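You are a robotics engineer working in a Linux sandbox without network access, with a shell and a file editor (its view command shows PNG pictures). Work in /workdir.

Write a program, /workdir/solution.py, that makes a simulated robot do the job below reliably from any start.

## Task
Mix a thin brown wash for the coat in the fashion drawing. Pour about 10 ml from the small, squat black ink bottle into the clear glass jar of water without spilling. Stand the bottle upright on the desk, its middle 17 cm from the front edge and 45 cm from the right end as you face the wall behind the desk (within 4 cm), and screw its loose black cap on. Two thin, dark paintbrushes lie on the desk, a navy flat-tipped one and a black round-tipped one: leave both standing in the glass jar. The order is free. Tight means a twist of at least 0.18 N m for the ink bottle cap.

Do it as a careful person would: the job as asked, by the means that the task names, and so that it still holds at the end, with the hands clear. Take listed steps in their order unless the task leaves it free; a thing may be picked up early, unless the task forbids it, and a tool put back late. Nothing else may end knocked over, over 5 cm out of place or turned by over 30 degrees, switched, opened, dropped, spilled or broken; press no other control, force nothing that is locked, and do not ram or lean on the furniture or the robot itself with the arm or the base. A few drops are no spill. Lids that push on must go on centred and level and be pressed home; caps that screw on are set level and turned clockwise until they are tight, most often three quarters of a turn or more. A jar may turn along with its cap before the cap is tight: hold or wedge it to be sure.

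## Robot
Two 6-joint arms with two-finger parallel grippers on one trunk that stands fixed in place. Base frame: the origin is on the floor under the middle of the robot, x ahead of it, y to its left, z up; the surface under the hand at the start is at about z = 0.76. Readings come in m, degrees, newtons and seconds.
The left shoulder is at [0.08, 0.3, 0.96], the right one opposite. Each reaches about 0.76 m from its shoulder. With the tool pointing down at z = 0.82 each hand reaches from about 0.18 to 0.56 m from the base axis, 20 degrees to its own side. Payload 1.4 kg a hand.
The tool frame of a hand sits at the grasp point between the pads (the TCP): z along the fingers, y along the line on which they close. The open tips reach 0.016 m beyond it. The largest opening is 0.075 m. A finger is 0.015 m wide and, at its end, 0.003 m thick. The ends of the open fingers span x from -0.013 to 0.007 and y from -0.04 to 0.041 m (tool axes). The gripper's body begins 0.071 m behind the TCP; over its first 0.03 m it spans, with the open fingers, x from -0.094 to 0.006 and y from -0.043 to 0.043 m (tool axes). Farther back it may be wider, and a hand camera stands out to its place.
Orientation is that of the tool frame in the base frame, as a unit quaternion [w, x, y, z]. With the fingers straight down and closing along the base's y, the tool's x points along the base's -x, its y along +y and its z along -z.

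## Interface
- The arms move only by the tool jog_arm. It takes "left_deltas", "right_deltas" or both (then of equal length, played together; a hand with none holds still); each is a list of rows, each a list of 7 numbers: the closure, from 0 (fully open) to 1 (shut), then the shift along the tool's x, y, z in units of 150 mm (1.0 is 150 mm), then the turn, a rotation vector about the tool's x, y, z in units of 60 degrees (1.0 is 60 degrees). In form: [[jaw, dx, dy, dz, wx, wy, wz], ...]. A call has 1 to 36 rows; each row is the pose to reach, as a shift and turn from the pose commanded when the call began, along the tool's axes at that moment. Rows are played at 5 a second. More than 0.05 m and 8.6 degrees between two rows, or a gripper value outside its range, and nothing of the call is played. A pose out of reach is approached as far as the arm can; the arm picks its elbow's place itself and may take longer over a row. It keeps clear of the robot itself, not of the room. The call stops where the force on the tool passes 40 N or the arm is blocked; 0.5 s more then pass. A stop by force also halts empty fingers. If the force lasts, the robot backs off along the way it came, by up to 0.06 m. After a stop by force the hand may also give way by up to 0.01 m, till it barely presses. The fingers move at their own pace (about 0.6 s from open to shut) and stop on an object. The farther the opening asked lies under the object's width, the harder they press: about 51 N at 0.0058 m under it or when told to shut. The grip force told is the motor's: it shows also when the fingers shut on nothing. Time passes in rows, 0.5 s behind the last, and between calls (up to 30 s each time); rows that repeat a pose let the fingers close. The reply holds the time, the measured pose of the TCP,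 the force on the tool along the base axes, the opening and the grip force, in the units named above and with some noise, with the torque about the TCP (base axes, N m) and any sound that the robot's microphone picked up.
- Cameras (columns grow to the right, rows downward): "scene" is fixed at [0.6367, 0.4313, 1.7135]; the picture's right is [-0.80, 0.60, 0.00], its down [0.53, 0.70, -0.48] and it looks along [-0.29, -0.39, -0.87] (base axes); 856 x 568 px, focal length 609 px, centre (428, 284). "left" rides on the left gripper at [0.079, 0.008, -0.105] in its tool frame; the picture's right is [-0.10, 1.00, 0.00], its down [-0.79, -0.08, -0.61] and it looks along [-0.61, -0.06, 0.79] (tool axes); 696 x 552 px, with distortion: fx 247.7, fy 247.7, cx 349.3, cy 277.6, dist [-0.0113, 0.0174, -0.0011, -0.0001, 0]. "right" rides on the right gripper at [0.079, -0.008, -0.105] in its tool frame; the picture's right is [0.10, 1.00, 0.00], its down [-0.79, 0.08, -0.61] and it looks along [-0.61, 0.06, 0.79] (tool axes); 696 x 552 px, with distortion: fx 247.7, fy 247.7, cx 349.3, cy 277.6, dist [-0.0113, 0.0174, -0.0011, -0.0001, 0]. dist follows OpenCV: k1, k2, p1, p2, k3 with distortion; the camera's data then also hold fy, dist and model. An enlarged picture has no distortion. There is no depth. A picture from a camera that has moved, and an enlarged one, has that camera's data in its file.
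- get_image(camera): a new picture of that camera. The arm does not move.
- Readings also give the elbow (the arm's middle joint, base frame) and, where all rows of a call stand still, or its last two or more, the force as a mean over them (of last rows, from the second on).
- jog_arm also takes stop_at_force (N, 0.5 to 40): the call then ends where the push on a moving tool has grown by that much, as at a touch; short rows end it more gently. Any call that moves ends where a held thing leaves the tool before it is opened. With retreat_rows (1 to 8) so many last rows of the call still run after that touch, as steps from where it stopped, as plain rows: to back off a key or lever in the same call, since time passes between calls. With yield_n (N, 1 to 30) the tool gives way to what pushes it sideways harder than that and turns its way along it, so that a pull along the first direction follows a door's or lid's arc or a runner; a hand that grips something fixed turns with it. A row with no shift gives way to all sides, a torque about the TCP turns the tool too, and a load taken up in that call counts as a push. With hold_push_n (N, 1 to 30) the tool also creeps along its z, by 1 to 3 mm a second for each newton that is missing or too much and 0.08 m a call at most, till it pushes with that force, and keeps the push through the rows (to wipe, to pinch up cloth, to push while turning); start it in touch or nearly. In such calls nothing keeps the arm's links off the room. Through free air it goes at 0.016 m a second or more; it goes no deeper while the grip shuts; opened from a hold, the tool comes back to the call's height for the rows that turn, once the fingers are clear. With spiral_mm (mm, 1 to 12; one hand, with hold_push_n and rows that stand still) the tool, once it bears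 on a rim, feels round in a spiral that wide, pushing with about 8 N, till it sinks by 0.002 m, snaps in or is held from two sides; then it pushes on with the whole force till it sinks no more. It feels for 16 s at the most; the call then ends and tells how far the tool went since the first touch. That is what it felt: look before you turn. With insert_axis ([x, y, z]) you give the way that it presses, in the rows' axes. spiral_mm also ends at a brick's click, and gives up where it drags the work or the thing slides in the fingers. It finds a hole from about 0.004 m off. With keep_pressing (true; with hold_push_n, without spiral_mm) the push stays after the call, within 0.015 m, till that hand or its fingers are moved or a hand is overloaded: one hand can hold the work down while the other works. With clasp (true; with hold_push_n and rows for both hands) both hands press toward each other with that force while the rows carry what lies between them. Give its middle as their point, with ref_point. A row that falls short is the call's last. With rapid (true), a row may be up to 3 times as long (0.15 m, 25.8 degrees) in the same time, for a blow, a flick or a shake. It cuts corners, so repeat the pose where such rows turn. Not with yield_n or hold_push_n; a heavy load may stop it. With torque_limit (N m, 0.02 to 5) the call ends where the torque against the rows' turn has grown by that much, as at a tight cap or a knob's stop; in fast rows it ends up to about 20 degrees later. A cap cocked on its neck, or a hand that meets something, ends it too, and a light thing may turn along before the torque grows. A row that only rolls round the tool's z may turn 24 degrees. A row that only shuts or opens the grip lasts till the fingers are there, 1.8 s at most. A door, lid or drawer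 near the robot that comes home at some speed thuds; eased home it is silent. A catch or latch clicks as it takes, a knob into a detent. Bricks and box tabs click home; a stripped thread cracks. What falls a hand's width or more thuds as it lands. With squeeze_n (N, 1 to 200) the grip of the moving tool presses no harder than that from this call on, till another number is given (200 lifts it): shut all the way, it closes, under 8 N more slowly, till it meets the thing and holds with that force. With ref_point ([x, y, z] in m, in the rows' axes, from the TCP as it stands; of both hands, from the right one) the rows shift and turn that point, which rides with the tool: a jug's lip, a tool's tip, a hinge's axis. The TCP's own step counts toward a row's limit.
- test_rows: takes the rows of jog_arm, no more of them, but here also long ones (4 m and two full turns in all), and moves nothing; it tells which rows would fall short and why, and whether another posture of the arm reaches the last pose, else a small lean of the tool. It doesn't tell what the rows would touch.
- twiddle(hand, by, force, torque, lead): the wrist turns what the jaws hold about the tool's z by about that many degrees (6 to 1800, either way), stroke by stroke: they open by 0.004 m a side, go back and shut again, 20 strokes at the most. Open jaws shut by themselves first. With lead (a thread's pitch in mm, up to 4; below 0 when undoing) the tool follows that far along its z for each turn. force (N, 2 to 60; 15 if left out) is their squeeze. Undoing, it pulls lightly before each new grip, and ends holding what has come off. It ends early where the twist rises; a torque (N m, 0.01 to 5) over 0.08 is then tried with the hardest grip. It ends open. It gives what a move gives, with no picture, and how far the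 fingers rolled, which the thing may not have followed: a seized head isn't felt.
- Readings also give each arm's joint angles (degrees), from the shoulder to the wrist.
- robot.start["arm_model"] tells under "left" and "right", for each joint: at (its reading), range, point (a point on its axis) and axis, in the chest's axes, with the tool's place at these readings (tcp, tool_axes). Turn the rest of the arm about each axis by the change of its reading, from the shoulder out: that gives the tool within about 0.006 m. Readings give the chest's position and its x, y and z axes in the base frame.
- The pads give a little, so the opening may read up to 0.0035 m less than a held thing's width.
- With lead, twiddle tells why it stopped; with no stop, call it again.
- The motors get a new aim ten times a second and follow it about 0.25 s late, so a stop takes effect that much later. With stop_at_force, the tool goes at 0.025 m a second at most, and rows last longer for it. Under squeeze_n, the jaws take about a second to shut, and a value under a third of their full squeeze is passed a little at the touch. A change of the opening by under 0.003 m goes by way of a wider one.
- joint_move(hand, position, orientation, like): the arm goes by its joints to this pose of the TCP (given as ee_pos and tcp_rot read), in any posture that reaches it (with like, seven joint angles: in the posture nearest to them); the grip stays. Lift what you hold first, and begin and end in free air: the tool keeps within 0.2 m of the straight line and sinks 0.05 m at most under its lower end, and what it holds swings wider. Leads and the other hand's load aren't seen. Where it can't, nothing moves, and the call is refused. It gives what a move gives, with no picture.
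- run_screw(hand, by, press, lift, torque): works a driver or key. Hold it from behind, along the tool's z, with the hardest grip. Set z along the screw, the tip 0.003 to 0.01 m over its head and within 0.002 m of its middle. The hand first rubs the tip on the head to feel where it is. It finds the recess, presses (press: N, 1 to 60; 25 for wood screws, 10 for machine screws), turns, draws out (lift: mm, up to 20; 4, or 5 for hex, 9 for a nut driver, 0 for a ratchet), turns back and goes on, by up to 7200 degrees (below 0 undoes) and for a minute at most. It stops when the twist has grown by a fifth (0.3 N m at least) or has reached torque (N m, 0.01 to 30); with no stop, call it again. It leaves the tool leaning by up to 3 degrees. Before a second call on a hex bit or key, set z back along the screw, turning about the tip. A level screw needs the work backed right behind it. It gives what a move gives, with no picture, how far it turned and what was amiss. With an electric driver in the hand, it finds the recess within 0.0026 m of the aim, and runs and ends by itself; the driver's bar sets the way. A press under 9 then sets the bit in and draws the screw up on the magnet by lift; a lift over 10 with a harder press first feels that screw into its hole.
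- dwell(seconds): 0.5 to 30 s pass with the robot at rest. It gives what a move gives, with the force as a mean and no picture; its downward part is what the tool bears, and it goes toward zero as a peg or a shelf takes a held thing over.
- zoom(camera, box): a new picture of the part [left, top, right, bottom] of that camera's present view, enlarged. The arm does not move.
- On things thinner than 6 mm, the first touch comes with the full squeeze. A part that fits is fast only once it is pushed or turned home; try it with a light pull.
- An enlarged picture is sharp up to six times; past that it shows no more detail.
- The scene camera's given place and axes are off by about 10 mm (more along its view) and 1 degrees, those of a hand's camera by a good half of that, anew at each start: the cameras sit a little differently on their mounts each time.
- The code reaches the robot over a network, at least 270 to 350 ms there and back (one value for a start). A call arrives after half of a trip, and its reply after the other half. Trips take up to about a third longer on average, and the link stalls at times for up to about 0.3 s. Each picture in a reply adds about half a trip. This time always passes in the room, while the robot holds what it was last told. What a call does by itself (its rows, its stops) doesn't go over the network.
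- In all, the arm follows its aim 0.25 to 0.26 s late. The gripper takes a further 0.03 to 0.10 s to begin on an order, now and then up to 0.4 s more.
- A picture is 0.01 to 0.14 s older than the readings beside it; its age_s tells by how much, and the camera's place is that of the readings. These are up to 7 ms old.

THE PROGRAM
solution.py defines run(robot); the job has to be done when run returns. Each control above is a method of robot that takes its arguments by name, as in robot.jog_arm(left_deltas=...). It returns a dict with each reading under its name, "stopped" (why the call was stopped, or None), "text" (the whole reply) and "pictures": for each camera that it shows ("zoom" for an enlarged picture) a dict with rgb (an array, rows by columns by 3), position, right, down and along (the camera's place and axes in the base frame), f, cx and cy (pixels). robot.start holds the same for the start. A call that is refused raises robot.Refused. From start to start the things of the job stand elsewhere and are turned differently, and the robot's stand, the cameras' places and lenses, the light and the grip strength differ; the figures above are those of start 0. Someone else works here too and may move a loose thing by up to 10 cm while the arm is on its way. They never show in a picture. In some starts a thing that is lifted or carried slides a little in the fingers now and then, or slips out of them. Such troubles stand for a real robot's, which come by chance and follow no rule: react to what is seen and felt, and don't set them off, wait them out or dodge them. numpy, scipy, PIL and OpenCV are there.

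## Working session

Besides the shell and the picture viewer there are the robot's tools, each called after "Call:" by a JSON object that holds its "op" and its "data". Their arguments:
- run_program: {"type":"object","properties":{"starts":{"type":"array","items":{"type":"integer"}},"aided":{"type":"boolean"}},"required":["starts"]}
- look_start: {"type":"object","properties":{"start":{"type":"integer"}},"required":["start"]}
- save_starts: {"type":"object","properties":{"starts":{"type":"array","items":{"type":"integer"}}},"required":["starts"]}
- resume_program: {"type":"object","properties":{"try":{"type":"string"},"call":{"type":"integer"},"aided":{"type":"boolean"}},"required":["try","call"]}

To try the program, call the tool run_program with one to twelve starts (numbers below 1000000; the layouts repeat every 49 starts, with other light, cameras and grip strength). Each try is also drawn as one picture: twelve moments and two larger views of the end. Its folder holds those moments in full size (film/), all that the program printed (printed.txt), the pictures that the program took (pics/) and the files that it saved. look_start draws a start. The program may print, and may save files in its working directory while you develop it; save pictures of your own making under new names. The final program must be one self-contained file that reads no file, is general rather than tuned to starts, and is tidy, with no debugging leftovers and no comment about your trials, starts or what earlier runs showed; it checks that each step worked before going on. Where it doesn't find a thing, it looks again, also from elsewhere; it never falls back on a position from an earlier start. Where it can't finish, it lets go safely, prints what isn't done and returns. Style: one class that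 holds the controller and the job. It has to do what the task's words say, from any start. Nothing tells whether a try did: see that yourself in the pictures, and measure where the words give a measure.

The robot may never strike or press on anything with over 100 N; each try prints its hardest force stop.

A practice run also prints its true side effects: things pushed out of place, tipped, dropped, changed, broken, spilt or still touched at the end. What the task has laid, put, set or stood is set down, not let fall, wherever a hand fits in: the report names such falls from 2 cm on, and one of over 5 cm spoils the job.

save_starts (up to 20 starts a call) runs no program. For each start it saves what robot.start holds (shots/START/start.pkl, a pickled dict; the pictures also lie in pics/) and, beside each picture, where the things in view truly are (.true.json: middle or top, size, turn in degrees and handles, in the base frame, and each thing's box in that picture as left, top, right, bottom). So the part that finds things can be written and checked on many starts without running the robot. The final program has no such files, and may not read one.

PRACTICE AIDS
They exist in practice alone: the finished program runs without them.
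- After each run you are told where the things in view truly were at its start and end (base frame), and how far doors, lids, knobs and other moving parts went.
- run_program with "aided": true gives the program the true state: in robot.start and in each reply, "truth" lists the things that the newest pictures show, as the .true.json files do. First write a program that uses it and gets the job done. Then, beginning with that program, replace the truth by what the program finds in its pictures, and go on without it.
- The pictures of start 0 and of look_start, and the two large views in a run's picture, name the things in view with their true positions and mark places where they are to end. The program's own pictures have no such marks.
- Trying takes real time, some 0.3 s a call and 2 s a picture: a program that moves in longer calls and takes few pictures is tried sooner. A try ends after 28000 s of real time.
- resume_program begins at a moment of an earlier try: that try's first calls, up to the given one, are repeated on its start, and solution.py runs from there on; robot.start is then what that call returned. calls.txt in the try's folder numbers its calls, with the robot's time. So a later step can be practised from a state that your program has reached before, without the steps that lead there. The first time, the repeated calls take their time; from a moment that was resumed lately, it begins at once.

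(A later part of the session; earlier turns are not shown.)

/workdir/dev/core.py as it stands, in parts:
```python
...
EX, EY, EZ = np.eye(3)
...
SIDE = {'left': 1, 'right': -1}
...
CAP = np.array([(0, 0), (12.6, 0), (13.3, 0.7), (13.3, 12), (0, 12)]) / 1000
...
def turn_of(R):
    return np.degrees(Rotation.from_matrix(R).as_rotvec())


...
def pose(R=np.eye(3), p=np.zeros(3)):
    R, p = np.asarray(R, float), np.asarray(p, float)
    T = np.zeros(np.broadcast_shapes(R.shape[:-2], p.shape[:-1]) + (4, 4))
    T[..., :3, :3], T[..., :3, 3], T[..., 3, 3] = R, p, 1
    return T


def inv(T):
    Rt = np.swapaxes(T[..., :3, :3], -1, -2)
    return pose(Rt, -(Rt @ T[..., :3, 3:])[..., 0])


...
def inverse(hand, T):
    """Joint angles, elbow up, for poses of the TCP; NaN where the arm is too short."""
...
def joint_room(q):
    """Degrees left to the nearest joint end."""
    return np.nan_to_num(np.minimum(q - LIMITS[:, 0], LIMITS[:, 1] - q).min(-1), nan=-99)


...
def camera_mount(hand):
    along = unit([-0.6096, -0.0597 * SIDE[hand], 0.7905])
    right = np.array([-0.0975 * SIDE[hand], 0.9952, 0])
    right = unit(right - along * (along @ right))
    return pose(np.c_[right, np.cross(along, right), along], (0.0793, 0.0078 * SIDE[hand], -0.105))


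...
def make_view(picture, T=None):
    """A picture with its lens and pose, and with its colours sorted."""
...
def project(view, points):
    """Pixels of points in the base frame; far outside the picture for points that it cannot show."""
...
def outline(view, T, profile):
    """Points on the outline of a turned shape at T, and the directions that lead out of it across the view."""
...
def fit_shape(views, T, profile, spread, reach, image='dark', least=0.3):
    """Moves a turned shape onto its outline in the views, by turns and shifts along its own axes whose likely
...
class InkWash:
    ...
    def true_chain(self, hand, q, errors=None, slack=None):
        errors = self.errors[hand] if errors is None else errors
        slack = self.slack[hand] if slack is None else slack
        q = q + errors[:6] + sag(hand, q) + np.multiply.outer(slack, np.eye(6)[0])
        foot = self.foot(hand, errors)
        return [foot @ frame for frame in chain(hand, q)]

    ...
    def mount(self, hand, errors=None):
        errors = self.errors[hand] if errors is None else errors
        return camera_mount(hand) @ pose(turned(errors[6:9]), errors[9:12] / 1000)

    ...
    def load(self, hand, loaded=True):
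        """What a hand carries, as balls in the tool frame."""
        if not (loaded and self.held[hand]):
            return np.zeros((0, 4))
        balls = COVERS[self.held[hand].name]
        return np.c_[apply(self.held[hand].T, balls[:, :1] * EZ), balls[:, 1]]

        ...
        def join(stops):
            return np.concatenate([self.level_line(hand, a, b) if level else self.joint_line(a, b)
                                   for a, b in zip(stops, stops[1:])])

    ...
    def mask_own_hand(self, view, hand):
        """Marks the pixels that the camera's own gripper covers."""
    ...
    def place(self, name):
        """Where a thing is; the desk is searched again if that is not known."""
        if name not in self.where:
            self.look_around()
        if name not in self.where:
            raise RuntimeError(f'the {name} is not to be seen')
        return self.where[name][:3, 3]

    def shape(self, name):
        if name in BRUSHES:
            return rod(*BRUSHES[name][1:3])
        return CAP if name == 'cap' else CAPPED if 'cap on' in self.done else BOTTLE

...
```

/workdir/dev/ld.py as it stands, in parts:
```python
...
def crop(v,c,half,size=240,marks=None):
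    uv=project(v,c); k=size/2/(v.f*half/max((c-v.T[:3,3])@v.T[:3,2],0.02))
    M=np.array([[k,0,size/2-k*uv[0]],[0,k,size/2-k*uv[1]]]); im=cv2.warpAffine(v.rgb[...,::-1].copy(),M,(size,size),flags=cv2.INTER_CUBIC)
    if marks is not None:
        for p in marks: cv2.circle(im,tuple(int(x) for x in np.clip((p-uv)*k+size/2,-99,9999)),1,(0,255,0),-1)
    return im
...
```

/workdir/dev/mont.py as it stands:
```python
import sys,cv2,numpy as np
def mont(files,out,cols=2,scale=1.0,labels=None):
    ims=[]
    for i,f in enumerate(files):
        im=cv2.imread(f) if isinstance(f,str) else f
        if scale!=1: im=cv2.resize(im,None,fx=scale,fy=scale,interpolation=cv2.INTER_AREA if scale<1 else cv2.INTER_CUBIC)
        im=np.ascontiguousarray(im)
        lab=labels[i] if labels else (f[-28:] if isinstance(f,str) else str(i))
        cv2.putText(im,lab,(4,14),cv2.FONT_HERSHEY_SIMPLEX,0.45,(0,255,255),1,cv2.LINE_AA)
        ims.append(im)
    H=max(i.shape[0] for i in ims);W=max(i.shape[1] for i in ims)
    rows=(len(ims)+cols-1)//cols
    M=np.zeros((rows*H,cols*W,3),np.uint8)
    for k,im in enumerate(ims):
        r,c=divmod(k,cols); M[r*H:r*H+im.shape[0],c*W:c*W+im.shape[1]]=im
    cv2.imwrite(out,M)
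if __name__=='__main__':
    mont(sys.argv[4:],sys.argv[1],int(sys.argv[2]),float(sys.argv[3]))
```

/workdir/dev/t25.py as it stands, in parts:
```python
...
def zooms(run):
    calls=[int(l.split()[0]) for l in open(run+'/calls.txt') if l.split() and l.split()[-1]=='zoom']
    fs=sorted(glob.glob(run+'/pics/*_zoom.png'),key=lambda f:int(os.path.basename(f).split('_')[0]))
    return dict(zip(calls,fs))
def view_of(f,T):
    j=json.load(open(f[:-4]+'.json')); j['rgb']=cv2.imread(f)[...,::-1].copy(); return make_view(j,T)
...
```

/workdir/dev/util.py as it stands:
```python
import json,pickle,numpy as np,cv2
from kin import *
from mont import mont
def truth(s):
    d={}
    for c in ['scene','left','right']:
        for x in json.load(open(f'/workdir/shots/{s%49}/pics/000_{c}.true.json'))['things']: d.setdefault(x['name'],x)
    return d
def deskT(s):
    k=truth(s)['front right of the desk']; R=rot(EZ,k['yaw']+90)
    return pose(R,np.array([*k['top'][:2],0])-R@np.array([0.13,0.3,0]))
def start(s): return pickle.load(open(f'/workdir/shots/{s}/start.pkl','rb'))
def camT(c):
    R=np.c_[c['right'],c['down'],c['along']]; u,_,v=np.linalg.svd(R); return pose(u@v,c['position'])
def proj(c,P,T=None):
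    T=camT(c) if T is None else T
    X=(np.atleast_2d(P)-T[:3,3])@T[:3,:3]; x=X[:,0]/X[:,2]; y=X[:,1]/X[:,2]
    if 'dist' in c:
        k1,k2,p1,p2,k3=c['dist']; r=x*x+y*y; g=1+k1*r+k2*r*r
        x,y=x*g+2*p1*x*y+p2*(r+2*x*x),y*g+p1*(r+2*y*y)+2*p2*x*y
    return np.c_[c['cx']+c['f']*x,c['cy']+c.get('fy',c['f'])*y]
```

```bash
cd /workdir && cat > dev/t26.py <<'EOF'
__name__='x'
exec(open('/workdir/dev/t25.py').read())
ims=[];labels=[]
for s in [13,1,2,4,5,23,25,43]:
    run=f'/workdir/runs/017_start{s}'; job,_=load(sorted(glob.glob(run+'/pour*.pkl'))[0]); Z=zooms(run); on=False
    for l in open(run+'/printed.txt'):
        if '>' in l: on='lay_cap_on' in l
        m=re.match(r'\[(\d+) .*\] close (\w+) cap held sup (\S+).*tilt (\S+) .* (\d+)\)',l)
        if m and on:
            hand=m[2]; v=view_of(Z[int(m[1])],job.mount(hand)); job.now=dict(job.now); job.now[hand+'_opening']=0.0258; job.mask_own_hand(v,hand)
            T0=pose(p=(0,0,0.004)); out=[]
            for spread in ((0.3,3,0,4,0.5,4),(0.3,10,0,4,0.5,4)):
                T,sup=fit_shape([v],T0,CAP,spread,0.008,least=0.25)
                D=inv(T0)@T; out.append('sup %.2f x %5.1f z %5.1f rot %5.1f'%(sup,D[0,3]*1000,D[2,3]*1000,turn_of(D[:3,:3])[1]))
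            print(s,m[1],' | '.join(out),'| tilt',m[4],m[5])
            im=v.rgb[...,::-1].copy()
            for p in project(v,outline(v,T,CAP)[0]): cv2.circle(im,tuple(int(x) for x in p+.5),2,(0,255,0),-1)
            ims.append(im);labels.append(f'{s} {m[1]}')
M(ims[:12],'/workdir/view/a.png',4,0.65,labels)
EOF
dev/py dev/t26.py
```

```text
13 168 sup 1.00 x   1.0 z   5.6 rot   0.7 | sup 1.00 x   1.3 z   4.7 rot   3.4 | tilt 0.7 0
13 172 sup 0.53 x   3.4 z   3.1 rot   0.4 | sup 0.71 x   1.4 z   4.3 rot   4.7 | tilt 0.6 0
2 204 sup 1.00 x  -0.5 z   3.5 rot   0.8 | sup 1.00 x  -0.3 z   2.6 rot   3.2 | tilt 0.3 0
2 208 sup 0.64 x   0.1 z   2.8 rot   0.3 | sup 0.67 x  -0.2 z   2.5 rot   3.0 | tilt 0.2 0
5 174 sup 0.97 x  -1.2 z   5.6 rot   0.4 | sup 0.95 x  -0.9 z   4.2 rot   4.9 | tilt 0.5 0
5 178 sup 0.39 x   2.1 z   2.0 rot   0.1 | sup 0.41 x   1.9 z   2.2 rot   0.4 | tilt 0.2 1
23 144 sup 1.00 x  -0.2 z   5.1 rot   0.2 | sup 1.00 x  -0.2 z   4.9 rot   1.0 | tilt 0.0 0
23 148 sup 0.71 x  -0.1 z   4.9 rot   0.2 | sup 0.71 x   0.1 z   4.0 rot   3.3 | tilt 0.2 0
25 171 sup 1.00 x  -1.1 z   1.8 rot   0.2 | sup 1.00 x  -1.0 z   1.5 rot   1.1 | tilt 0.6 1
25 175 sup 0.64 x  -0.7 z   1.3 rot   0.1 | sup 0.64 x  -0.8 z   1.2 rot   0.9 | tilt 0.3 1
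43 165 sup 1.00 x  -0.6 z   5.5 rot   0.3 | sup 1.00 x  -0.6 z   5.0 rot   2.0 | tilt 0.5 0
43 169 sup 0.49 x   2.1 z   2.1 rot   0.0 | sup 0.49 x   1.8 z   2.4 rot   0.2 | tilt 0.4 1
```

View /workdir/view/a.png

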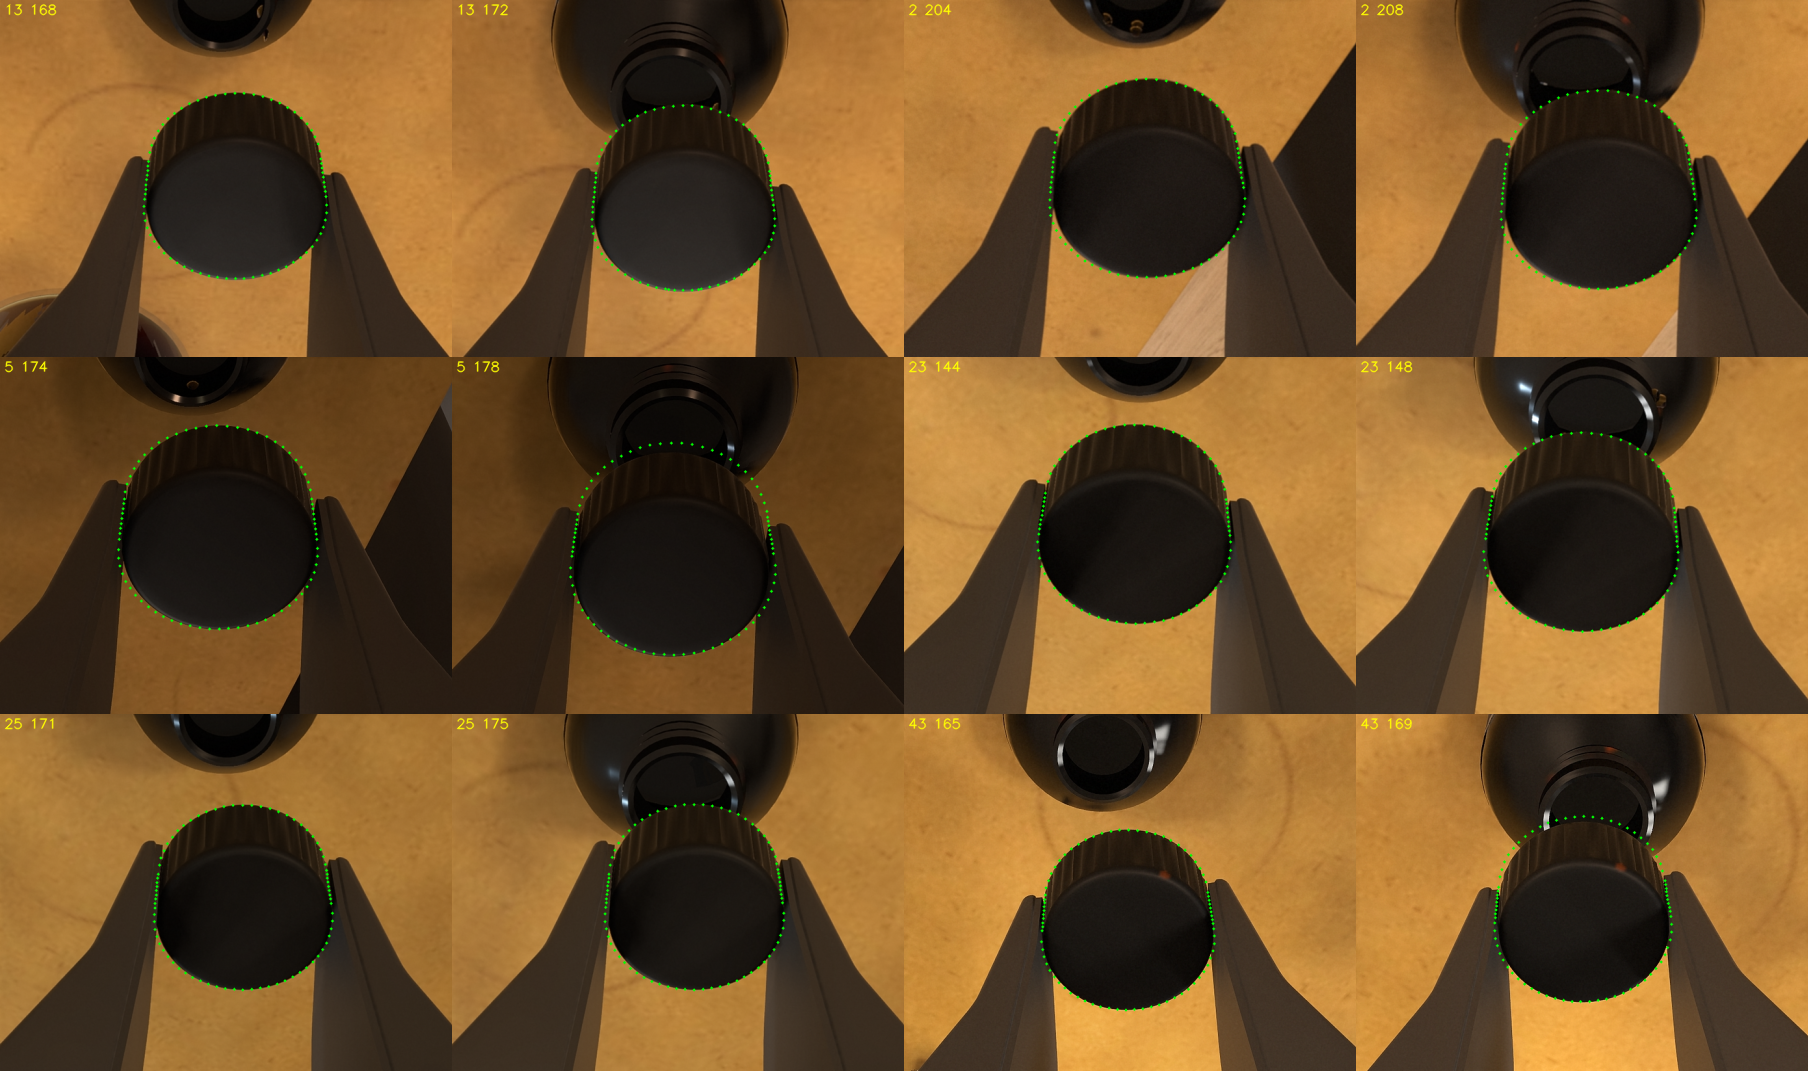

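```bash
cd /workdir && cat dev/t20.py | head -30; ls runs/017_start2/pics | grep -c png; grep -n 'jar moved' runs/017_start2/printed.txt | cut -c1-120; ls runs/017_start2/film
```

```text
# jar crops after the pour, from each run's scene zooms
from ld import *
import glob, json, re, sys
from mont import mont
ims, labs = [], []
for d in sorted(glob.glob('runs/%s_start*' % sys.argv[1])):
    txt = open(d + '/printed.txt').read()
    jar = np.array(eval(re.search(r"'jar': (\[.*?\])", txt).group(1)))
    got = []
    for f in sorted(glob.glob(d + '/pics/*_zoom.json')):
        m = json.load(open(f))
        if m['position'][2] < 1.3: continue
        im = cv2.imread(f[:-4] + 'png')
        X = np.array([m['right'], m['down'], m['along']]) @ (jar + 0.06 * EZ - m['position'])
        uv = np.array([m['cx'], m['cy']]) + m['f'] * X[:2] / X[2]
        r = m['f'] * 0.1 / X[2]
        if np.abs(uv - (428, 284)).max() < 90 and r > 95:
            got.append((f, cv2.resize(cv2.getRectSubPix(im, (int(2 * r), int(2 * r)), tuple(uv)), (300, 300))))
    print(d, [g[0][-13:-10] for g in got])
    want = dict(a.split(':') for a in sys.argv[2:]); tp = [g for g in got if g[0][-13:-10] in want.get(d.split('start')[1], '')]
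    for f, im in tp: ims.append(im); labs.append(d[5:] + ' ' + f[-13:-10])
mont(ims, 'view/a.png', 4, 1, labs)
100
5:[60 131s] jar moved 0.3 [ 0.388 -0.052  0.76 ] ([0.391, -0.056, 0.814], 138.0, 0)
11:[80 191s] jar moved 0.1 [ 0.388 -0.052  0.76 ] ([0.391, -0.056, 0.814], 138.0, 0)
31:[104 263s] jar moved 2.9 [ 0.387 -0.055  0.76 ] ([0.391, -0.056, 0.814], 138.0, 0)
56:[176 410s] jar moved 0.7 [ 0.388 -0.053  0.76 ] ([0.391, -0.056, 0.814], 138.0, 0)
92:[239 625s] jar moved 0.1 [ 0.388 -0.053  0.76 ] ([0.391, -0.056, 0.814], 138.0, 0)
112:[292 737s] jar moved 0.2 [ 0.388 -0.052  0.76 ] ([0.391, -0.056, 0.814], 138.0, 0)
128:[321 798s] jar moved 0.5 [ 0.389 -0.052  0.76 ] ([0.391, -0.056, 0.814], 138.0, 0)
133:[345 845s] jar moved 0.7 [ 0.388 -0.053  0.76 ] ([0.391, -0.056, 0.814], 138.0, 0)
139:[359 913s] jar moved 0.4 [ 0.388 -0.052  0.76 ] ([0.391, -0.056, 0.814], 138.0, 0)
144:[382 965s] jar moved 0.2 [ 0.388 -0.052  0.76 ] ([0.391, -0.056, 0.814], 138.0, 0)
00_0s.png
01_31s.png
02_61s.png
03_100s.png
04_169s.png
05_245s.png
06_303s.png
07_421s.png
08_611s.png
09_798s.png
10_890s.png
11_993s.png
```

View /workdir/runs/017_start2/film.png

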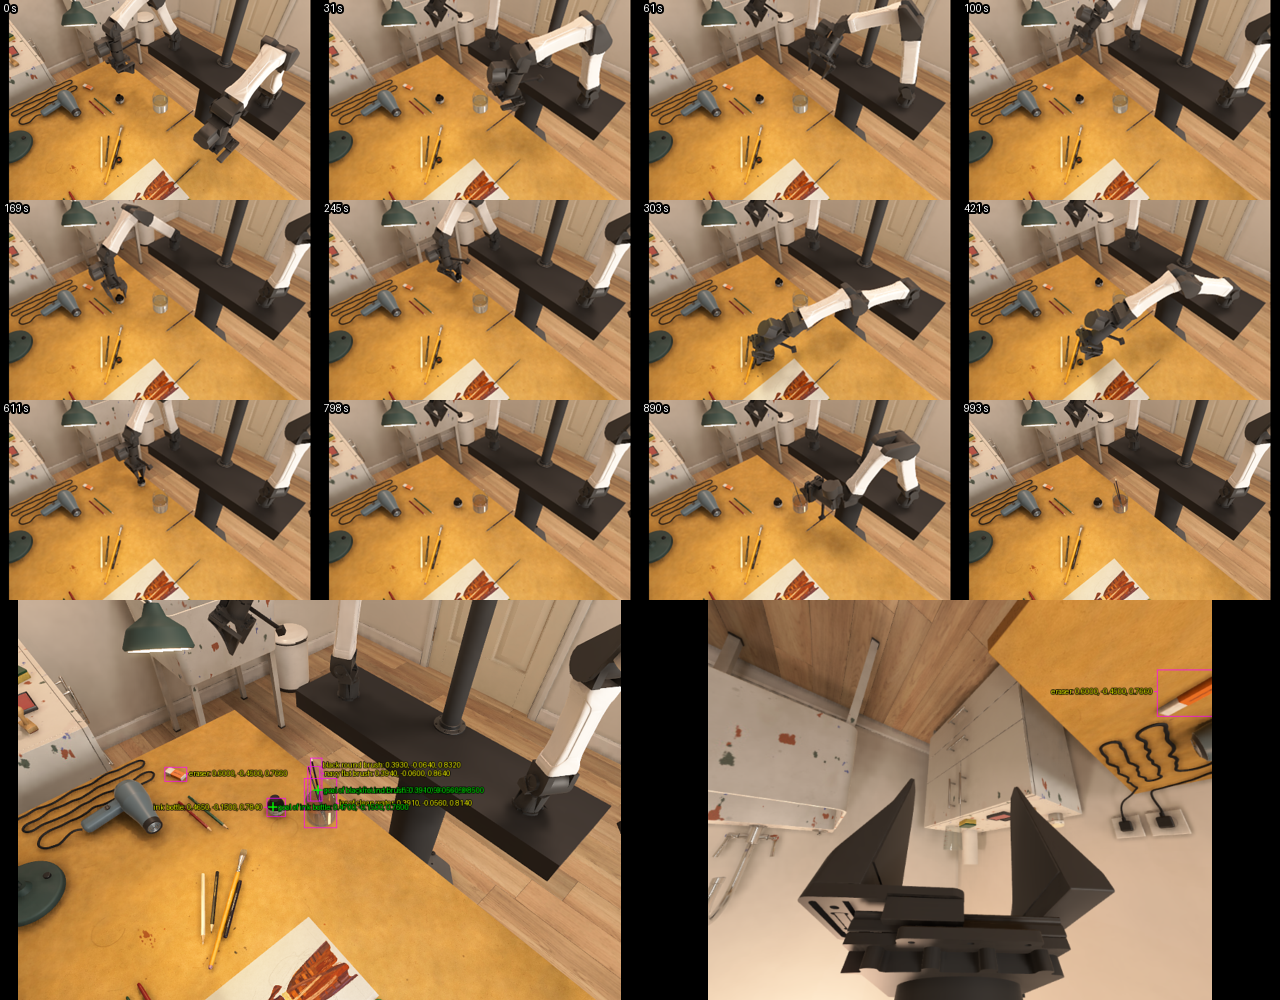

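```bash
cd /workdir && cat > dev/t27.py <<'EOF'
# all pictures of a run in which the jar appears large: crops
from ld import *
import glob, json, re, sys, os
from mont import mont
d=sys.argv[1]; least=float(sys.argv[2])
txt = open(d + '/printed.txt').read()
jar = np.array(eval(re.search(r"'jar': (\[.*?\])", txt).group(1))) if len(sys.argv)<4 else np.array(eval(sys.argv[3]))
ims,labs=[],[]
for f in sorted(glob.glob(d + '/pics/*.json')):
    m = json.load(open(f)); im = cv2.imread(f[:-4] + 'png')
    X = np.array([m['right'], m['down'], m['along']]) @ (jar + 0.055 * EZ - m['position'])
    if X[2]<0.03: continue
    uv = np.array([m['cx'], m['cy']]) + m['f'] * X[:2] / X[2]; r = m['f'] * 0.085 / X[2]
    if np.all(uv>20) and np.all(uv<np.array(im.shape[1::-1])-20) and r > least:
        ims.append(cv2.resize(cv2.getRectSubPix(im, (int(2 * r), int(2 * r)), tuple(uv)), (300, 300),interpolation=cv2.INTER_AREA)); labs.append(os.path.basename(f)[:-5])
print(len(ims)); mont(ims[:30], 'view/a.png', 6, 1, labs)
EOF
dev/py dev/t27.py runs/017_start2 70
```

```text
33
```

View /workdir/view/a.png

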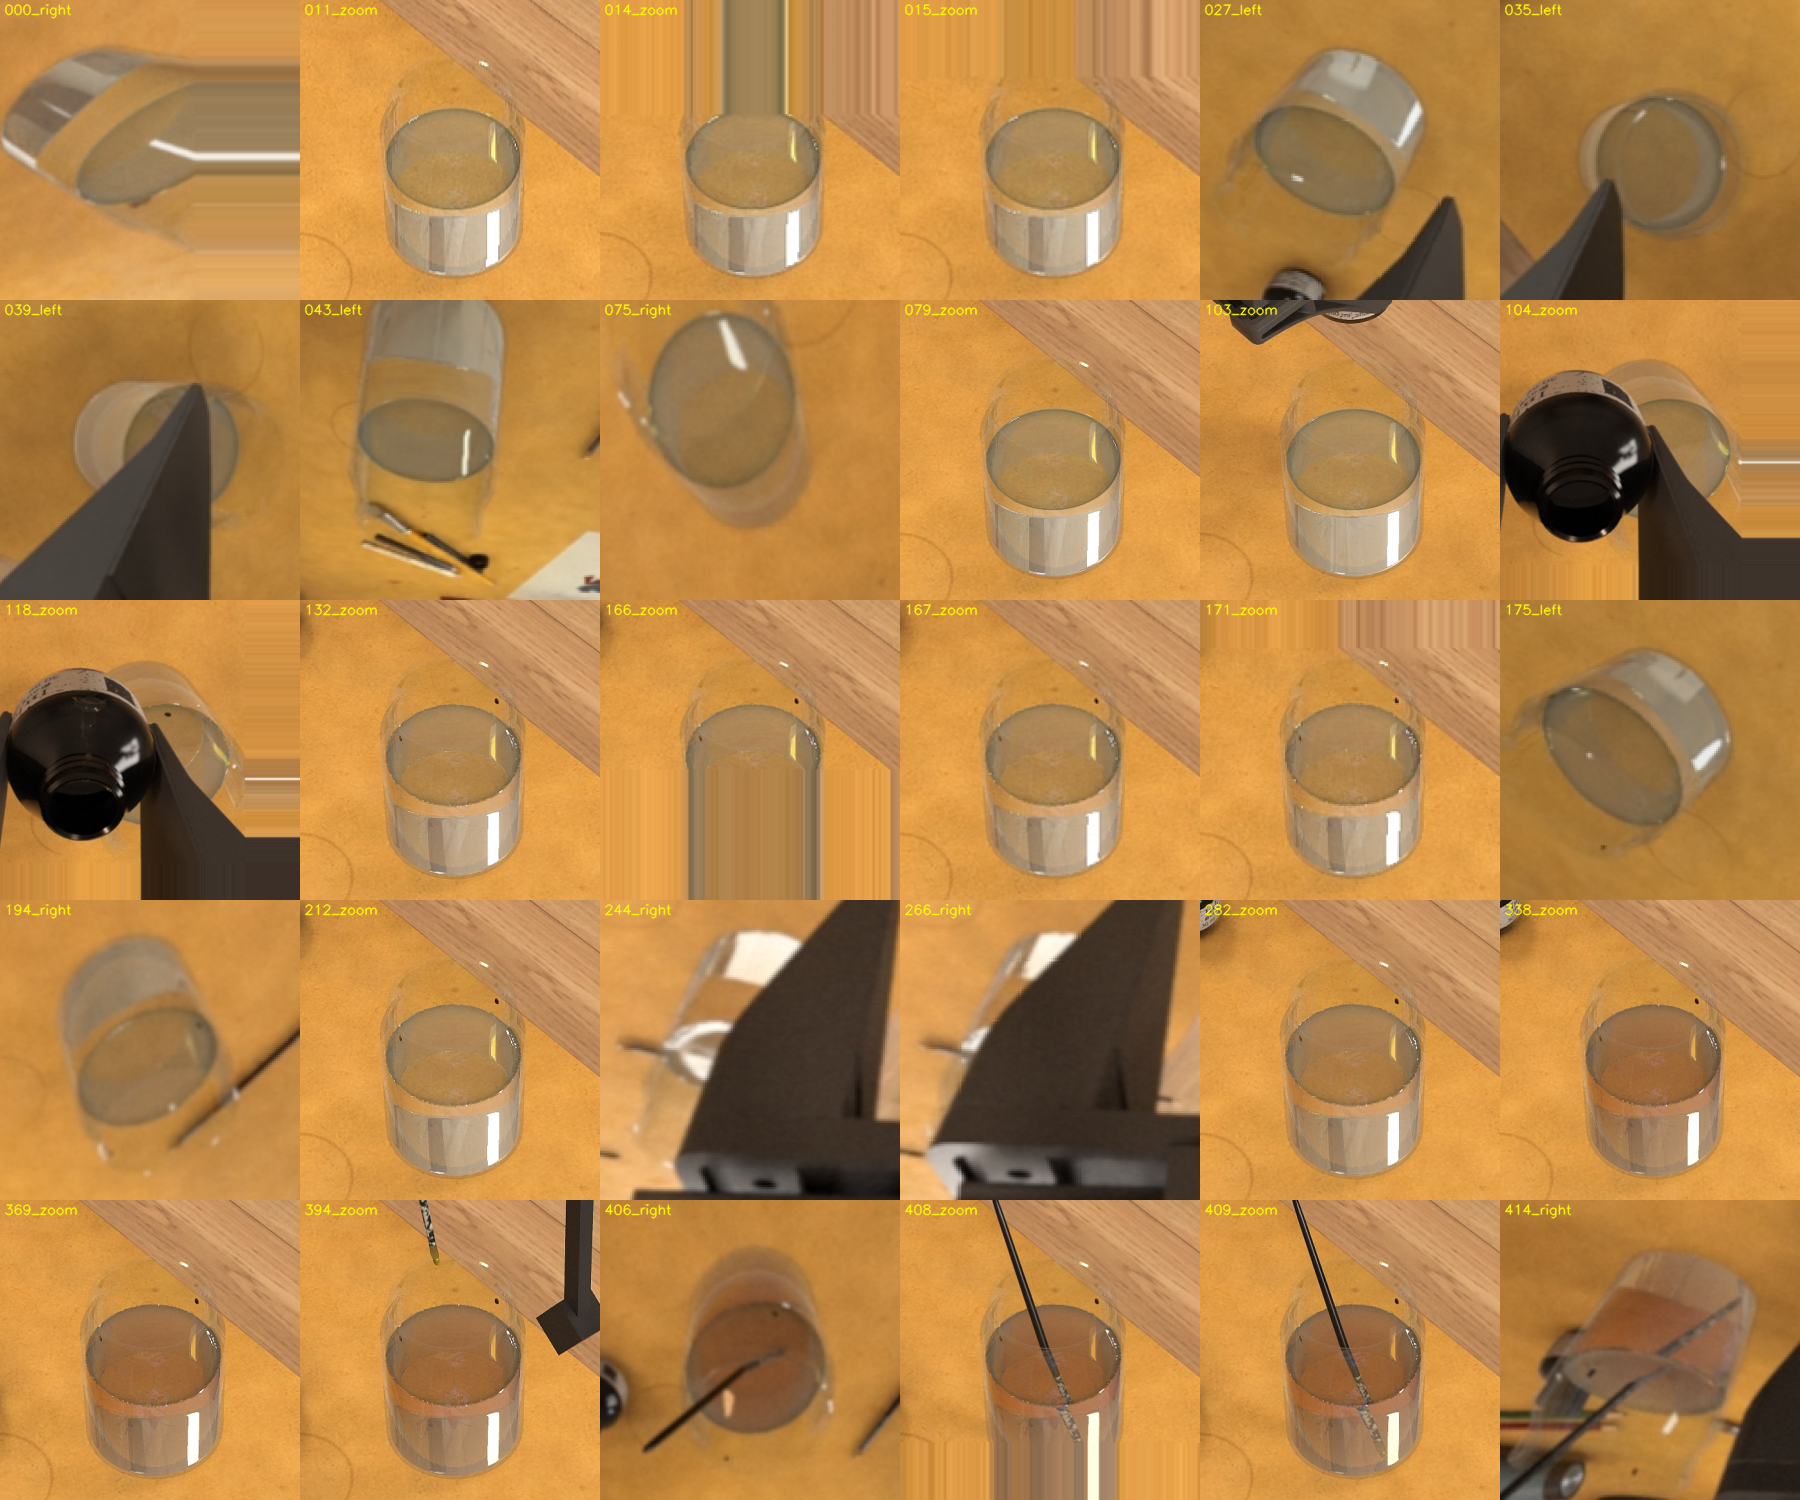

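```bash
cd /workdir && cat > dev/views.py <<'EOF'
# calibrated views of a finished run
exec(open('/workdir/dev/ld.py').read())
import json,glob,re,os
from mont import mont as M
def job_of(run):
    f=sorted(glob.glob(run+'/*.pkl'),key=lambda f:int(re.search(r'(\d+)\.pkl',f)[1]) if re.search(r'(\d+)\.pkl',f) else 0)
    return load(f[0])[0]
def pic_calls(run):
    calls=[(int(l.split()[0]),l.split()[-1]) for l in open(run+'/calls.txt') if l.split() and l.split()[-1] in ('zoom','get_image')]
    fs=sorted([f for f in glob.glob(run+'/pics/*.png') if not os.path.basename(f).startswith('000')],key=lambda f:int(os.path.basename(f).split('_')[0]))
    return calls,fs
def load_view(job,f,opening=0.075):
    j=json.load(open(f[:-4]+'.json')); j['rgb']=cv2.imread(f)[...,::-1].copy(); v=make_view(j); v.file=f
    if v.T[2,3]>1.45: v.T=job.scene; return v
    best=None
    for h in SIDE:
        q=inverse(h,v.T@inv(camera_mount(h)))
        if joint_room(q)>-4 and (h in f or 'zoom' in f):
            if best is None or abs(q[0])<abs(best[1][0]): best=(h,q)
    if best is None: return None
    h,q=best; v.hand=h; v.T=job.true_chain(h,q)[-1]@job.mount(h)
    job.now=dict(job.now); job.now[h+'_opening']=opening; job.mask_own_hand(v,h)
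    return v
def quick(f):
    m=json.load(open(f[:-4]+'.json')); return m
def sees(f,p,size,least):
    m=quick(f); X=np.array([m['right'],m['down'],m['along']])@(p-m['position'])
    if X[2]<0.05: return False
    uv=np.array([m['cx'],m['cy']])+m['f']*X[:2]/X[2]; r=m['f']*size/X[2]; W=(856,568) if m['position'][2]>1.45 else (696,552)
    return r>least and np.all(uv>r*0.6) and np.all(uv<np.array(W)-r*0.6)
EOF
cat > dev/t28.py <<'EOF'
exec(open('/workdir/dev/views.py').read())
ims=[];labs=[]
for s in map(int,sys.argv[1:]):
    run=f'/workdir/runs/017_start{s}'; job=job_of(run); jar=job.place('jar'); calls,fs=pic_calls(run); print(s,len(calls),len(fs))
    after=int(re.search(r'\[(\d+) .*> start_cap',open(run+'/printed.txt').read())[1])
    sel=[(c[0],f) for c,f in zip(calls,fs) if c[0]>after and ('zoom' not in f or quick(f)['position'][2]>1.45) and sees(f,jar+0.04*EZ,0.06,25)]
    print([c for c,f in sel])
    for c,f in [sel[int(k)] for k in np.linspace(0,len(sel)-1,6)]:
        v=load_view(job,f)
        if v is None: continue
        prof=np.array([(0,0.004),(0.038,0.004),(0.038,0.0645),(0,0.0645)])
        ims.append(crop(v,jar+0.05*EZ,0.085,300,project(v,outline(v,pose(p=jar),prof)[0][::3])));labs.append(f'{s} {c}')
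M(ims,'/workdir/view/a.png',6,1,labs)
EOF
dev/py dev/t28.py 1 4 5 13 25 43
```

```text
1 60 60
[140, 166, 168, 172, 175, 178, 188, 201]
4 148 148
[104, 132, 133, 135, 136, 139, 142, 148, 157, 170, 173, 174, 176, 177, 180, 183, 186, 189, 196, 209, 214, 215, 217, 218, 221, 224, 227, 230, 233, 240, 243, 254, 255, 257, 258, 261, 264, 274, 284, 287, 293, 294, 296, 297, 300, 303, 306, 312, 316, 319, 328, 333, 334, 336, 337, 340, 343, 349, 356, 359, 369, 372, 373, 375, 376, 379, 385, 388, 391, 396, 399]
5 90 90
[139, 142, 212, 217, 220, 224, 233, 236, 240, 246, 250, 253, 256, 259, 263, 266, 269, 272, 279, 282, 285, 292]
13 115 115
[119, 122, 169, 192, 211, 231, 234, 243, 288, 291, 320, 323, 342, 361, 362, 364, 365, 368, 374, 377, 384, 387, 407, 408, 410, 411, 414, 417, 420, 423, 426, 430, 433]
25 79 79
[129, 132, 172, 194, 209, 212, 260, 263, 282, 285, 293, 295, 298, 300]
43 124 124
[97, 100, 146, 149, 153, 166, 187, 211, 214, 219, 272, 275, 296, 300, 305, 314, 320, 321, 344, 350, 357, 362, 363, 369, 379, 382, 396, 399, 404, 405, 414, 417, 424, 428, 431, 434]
```

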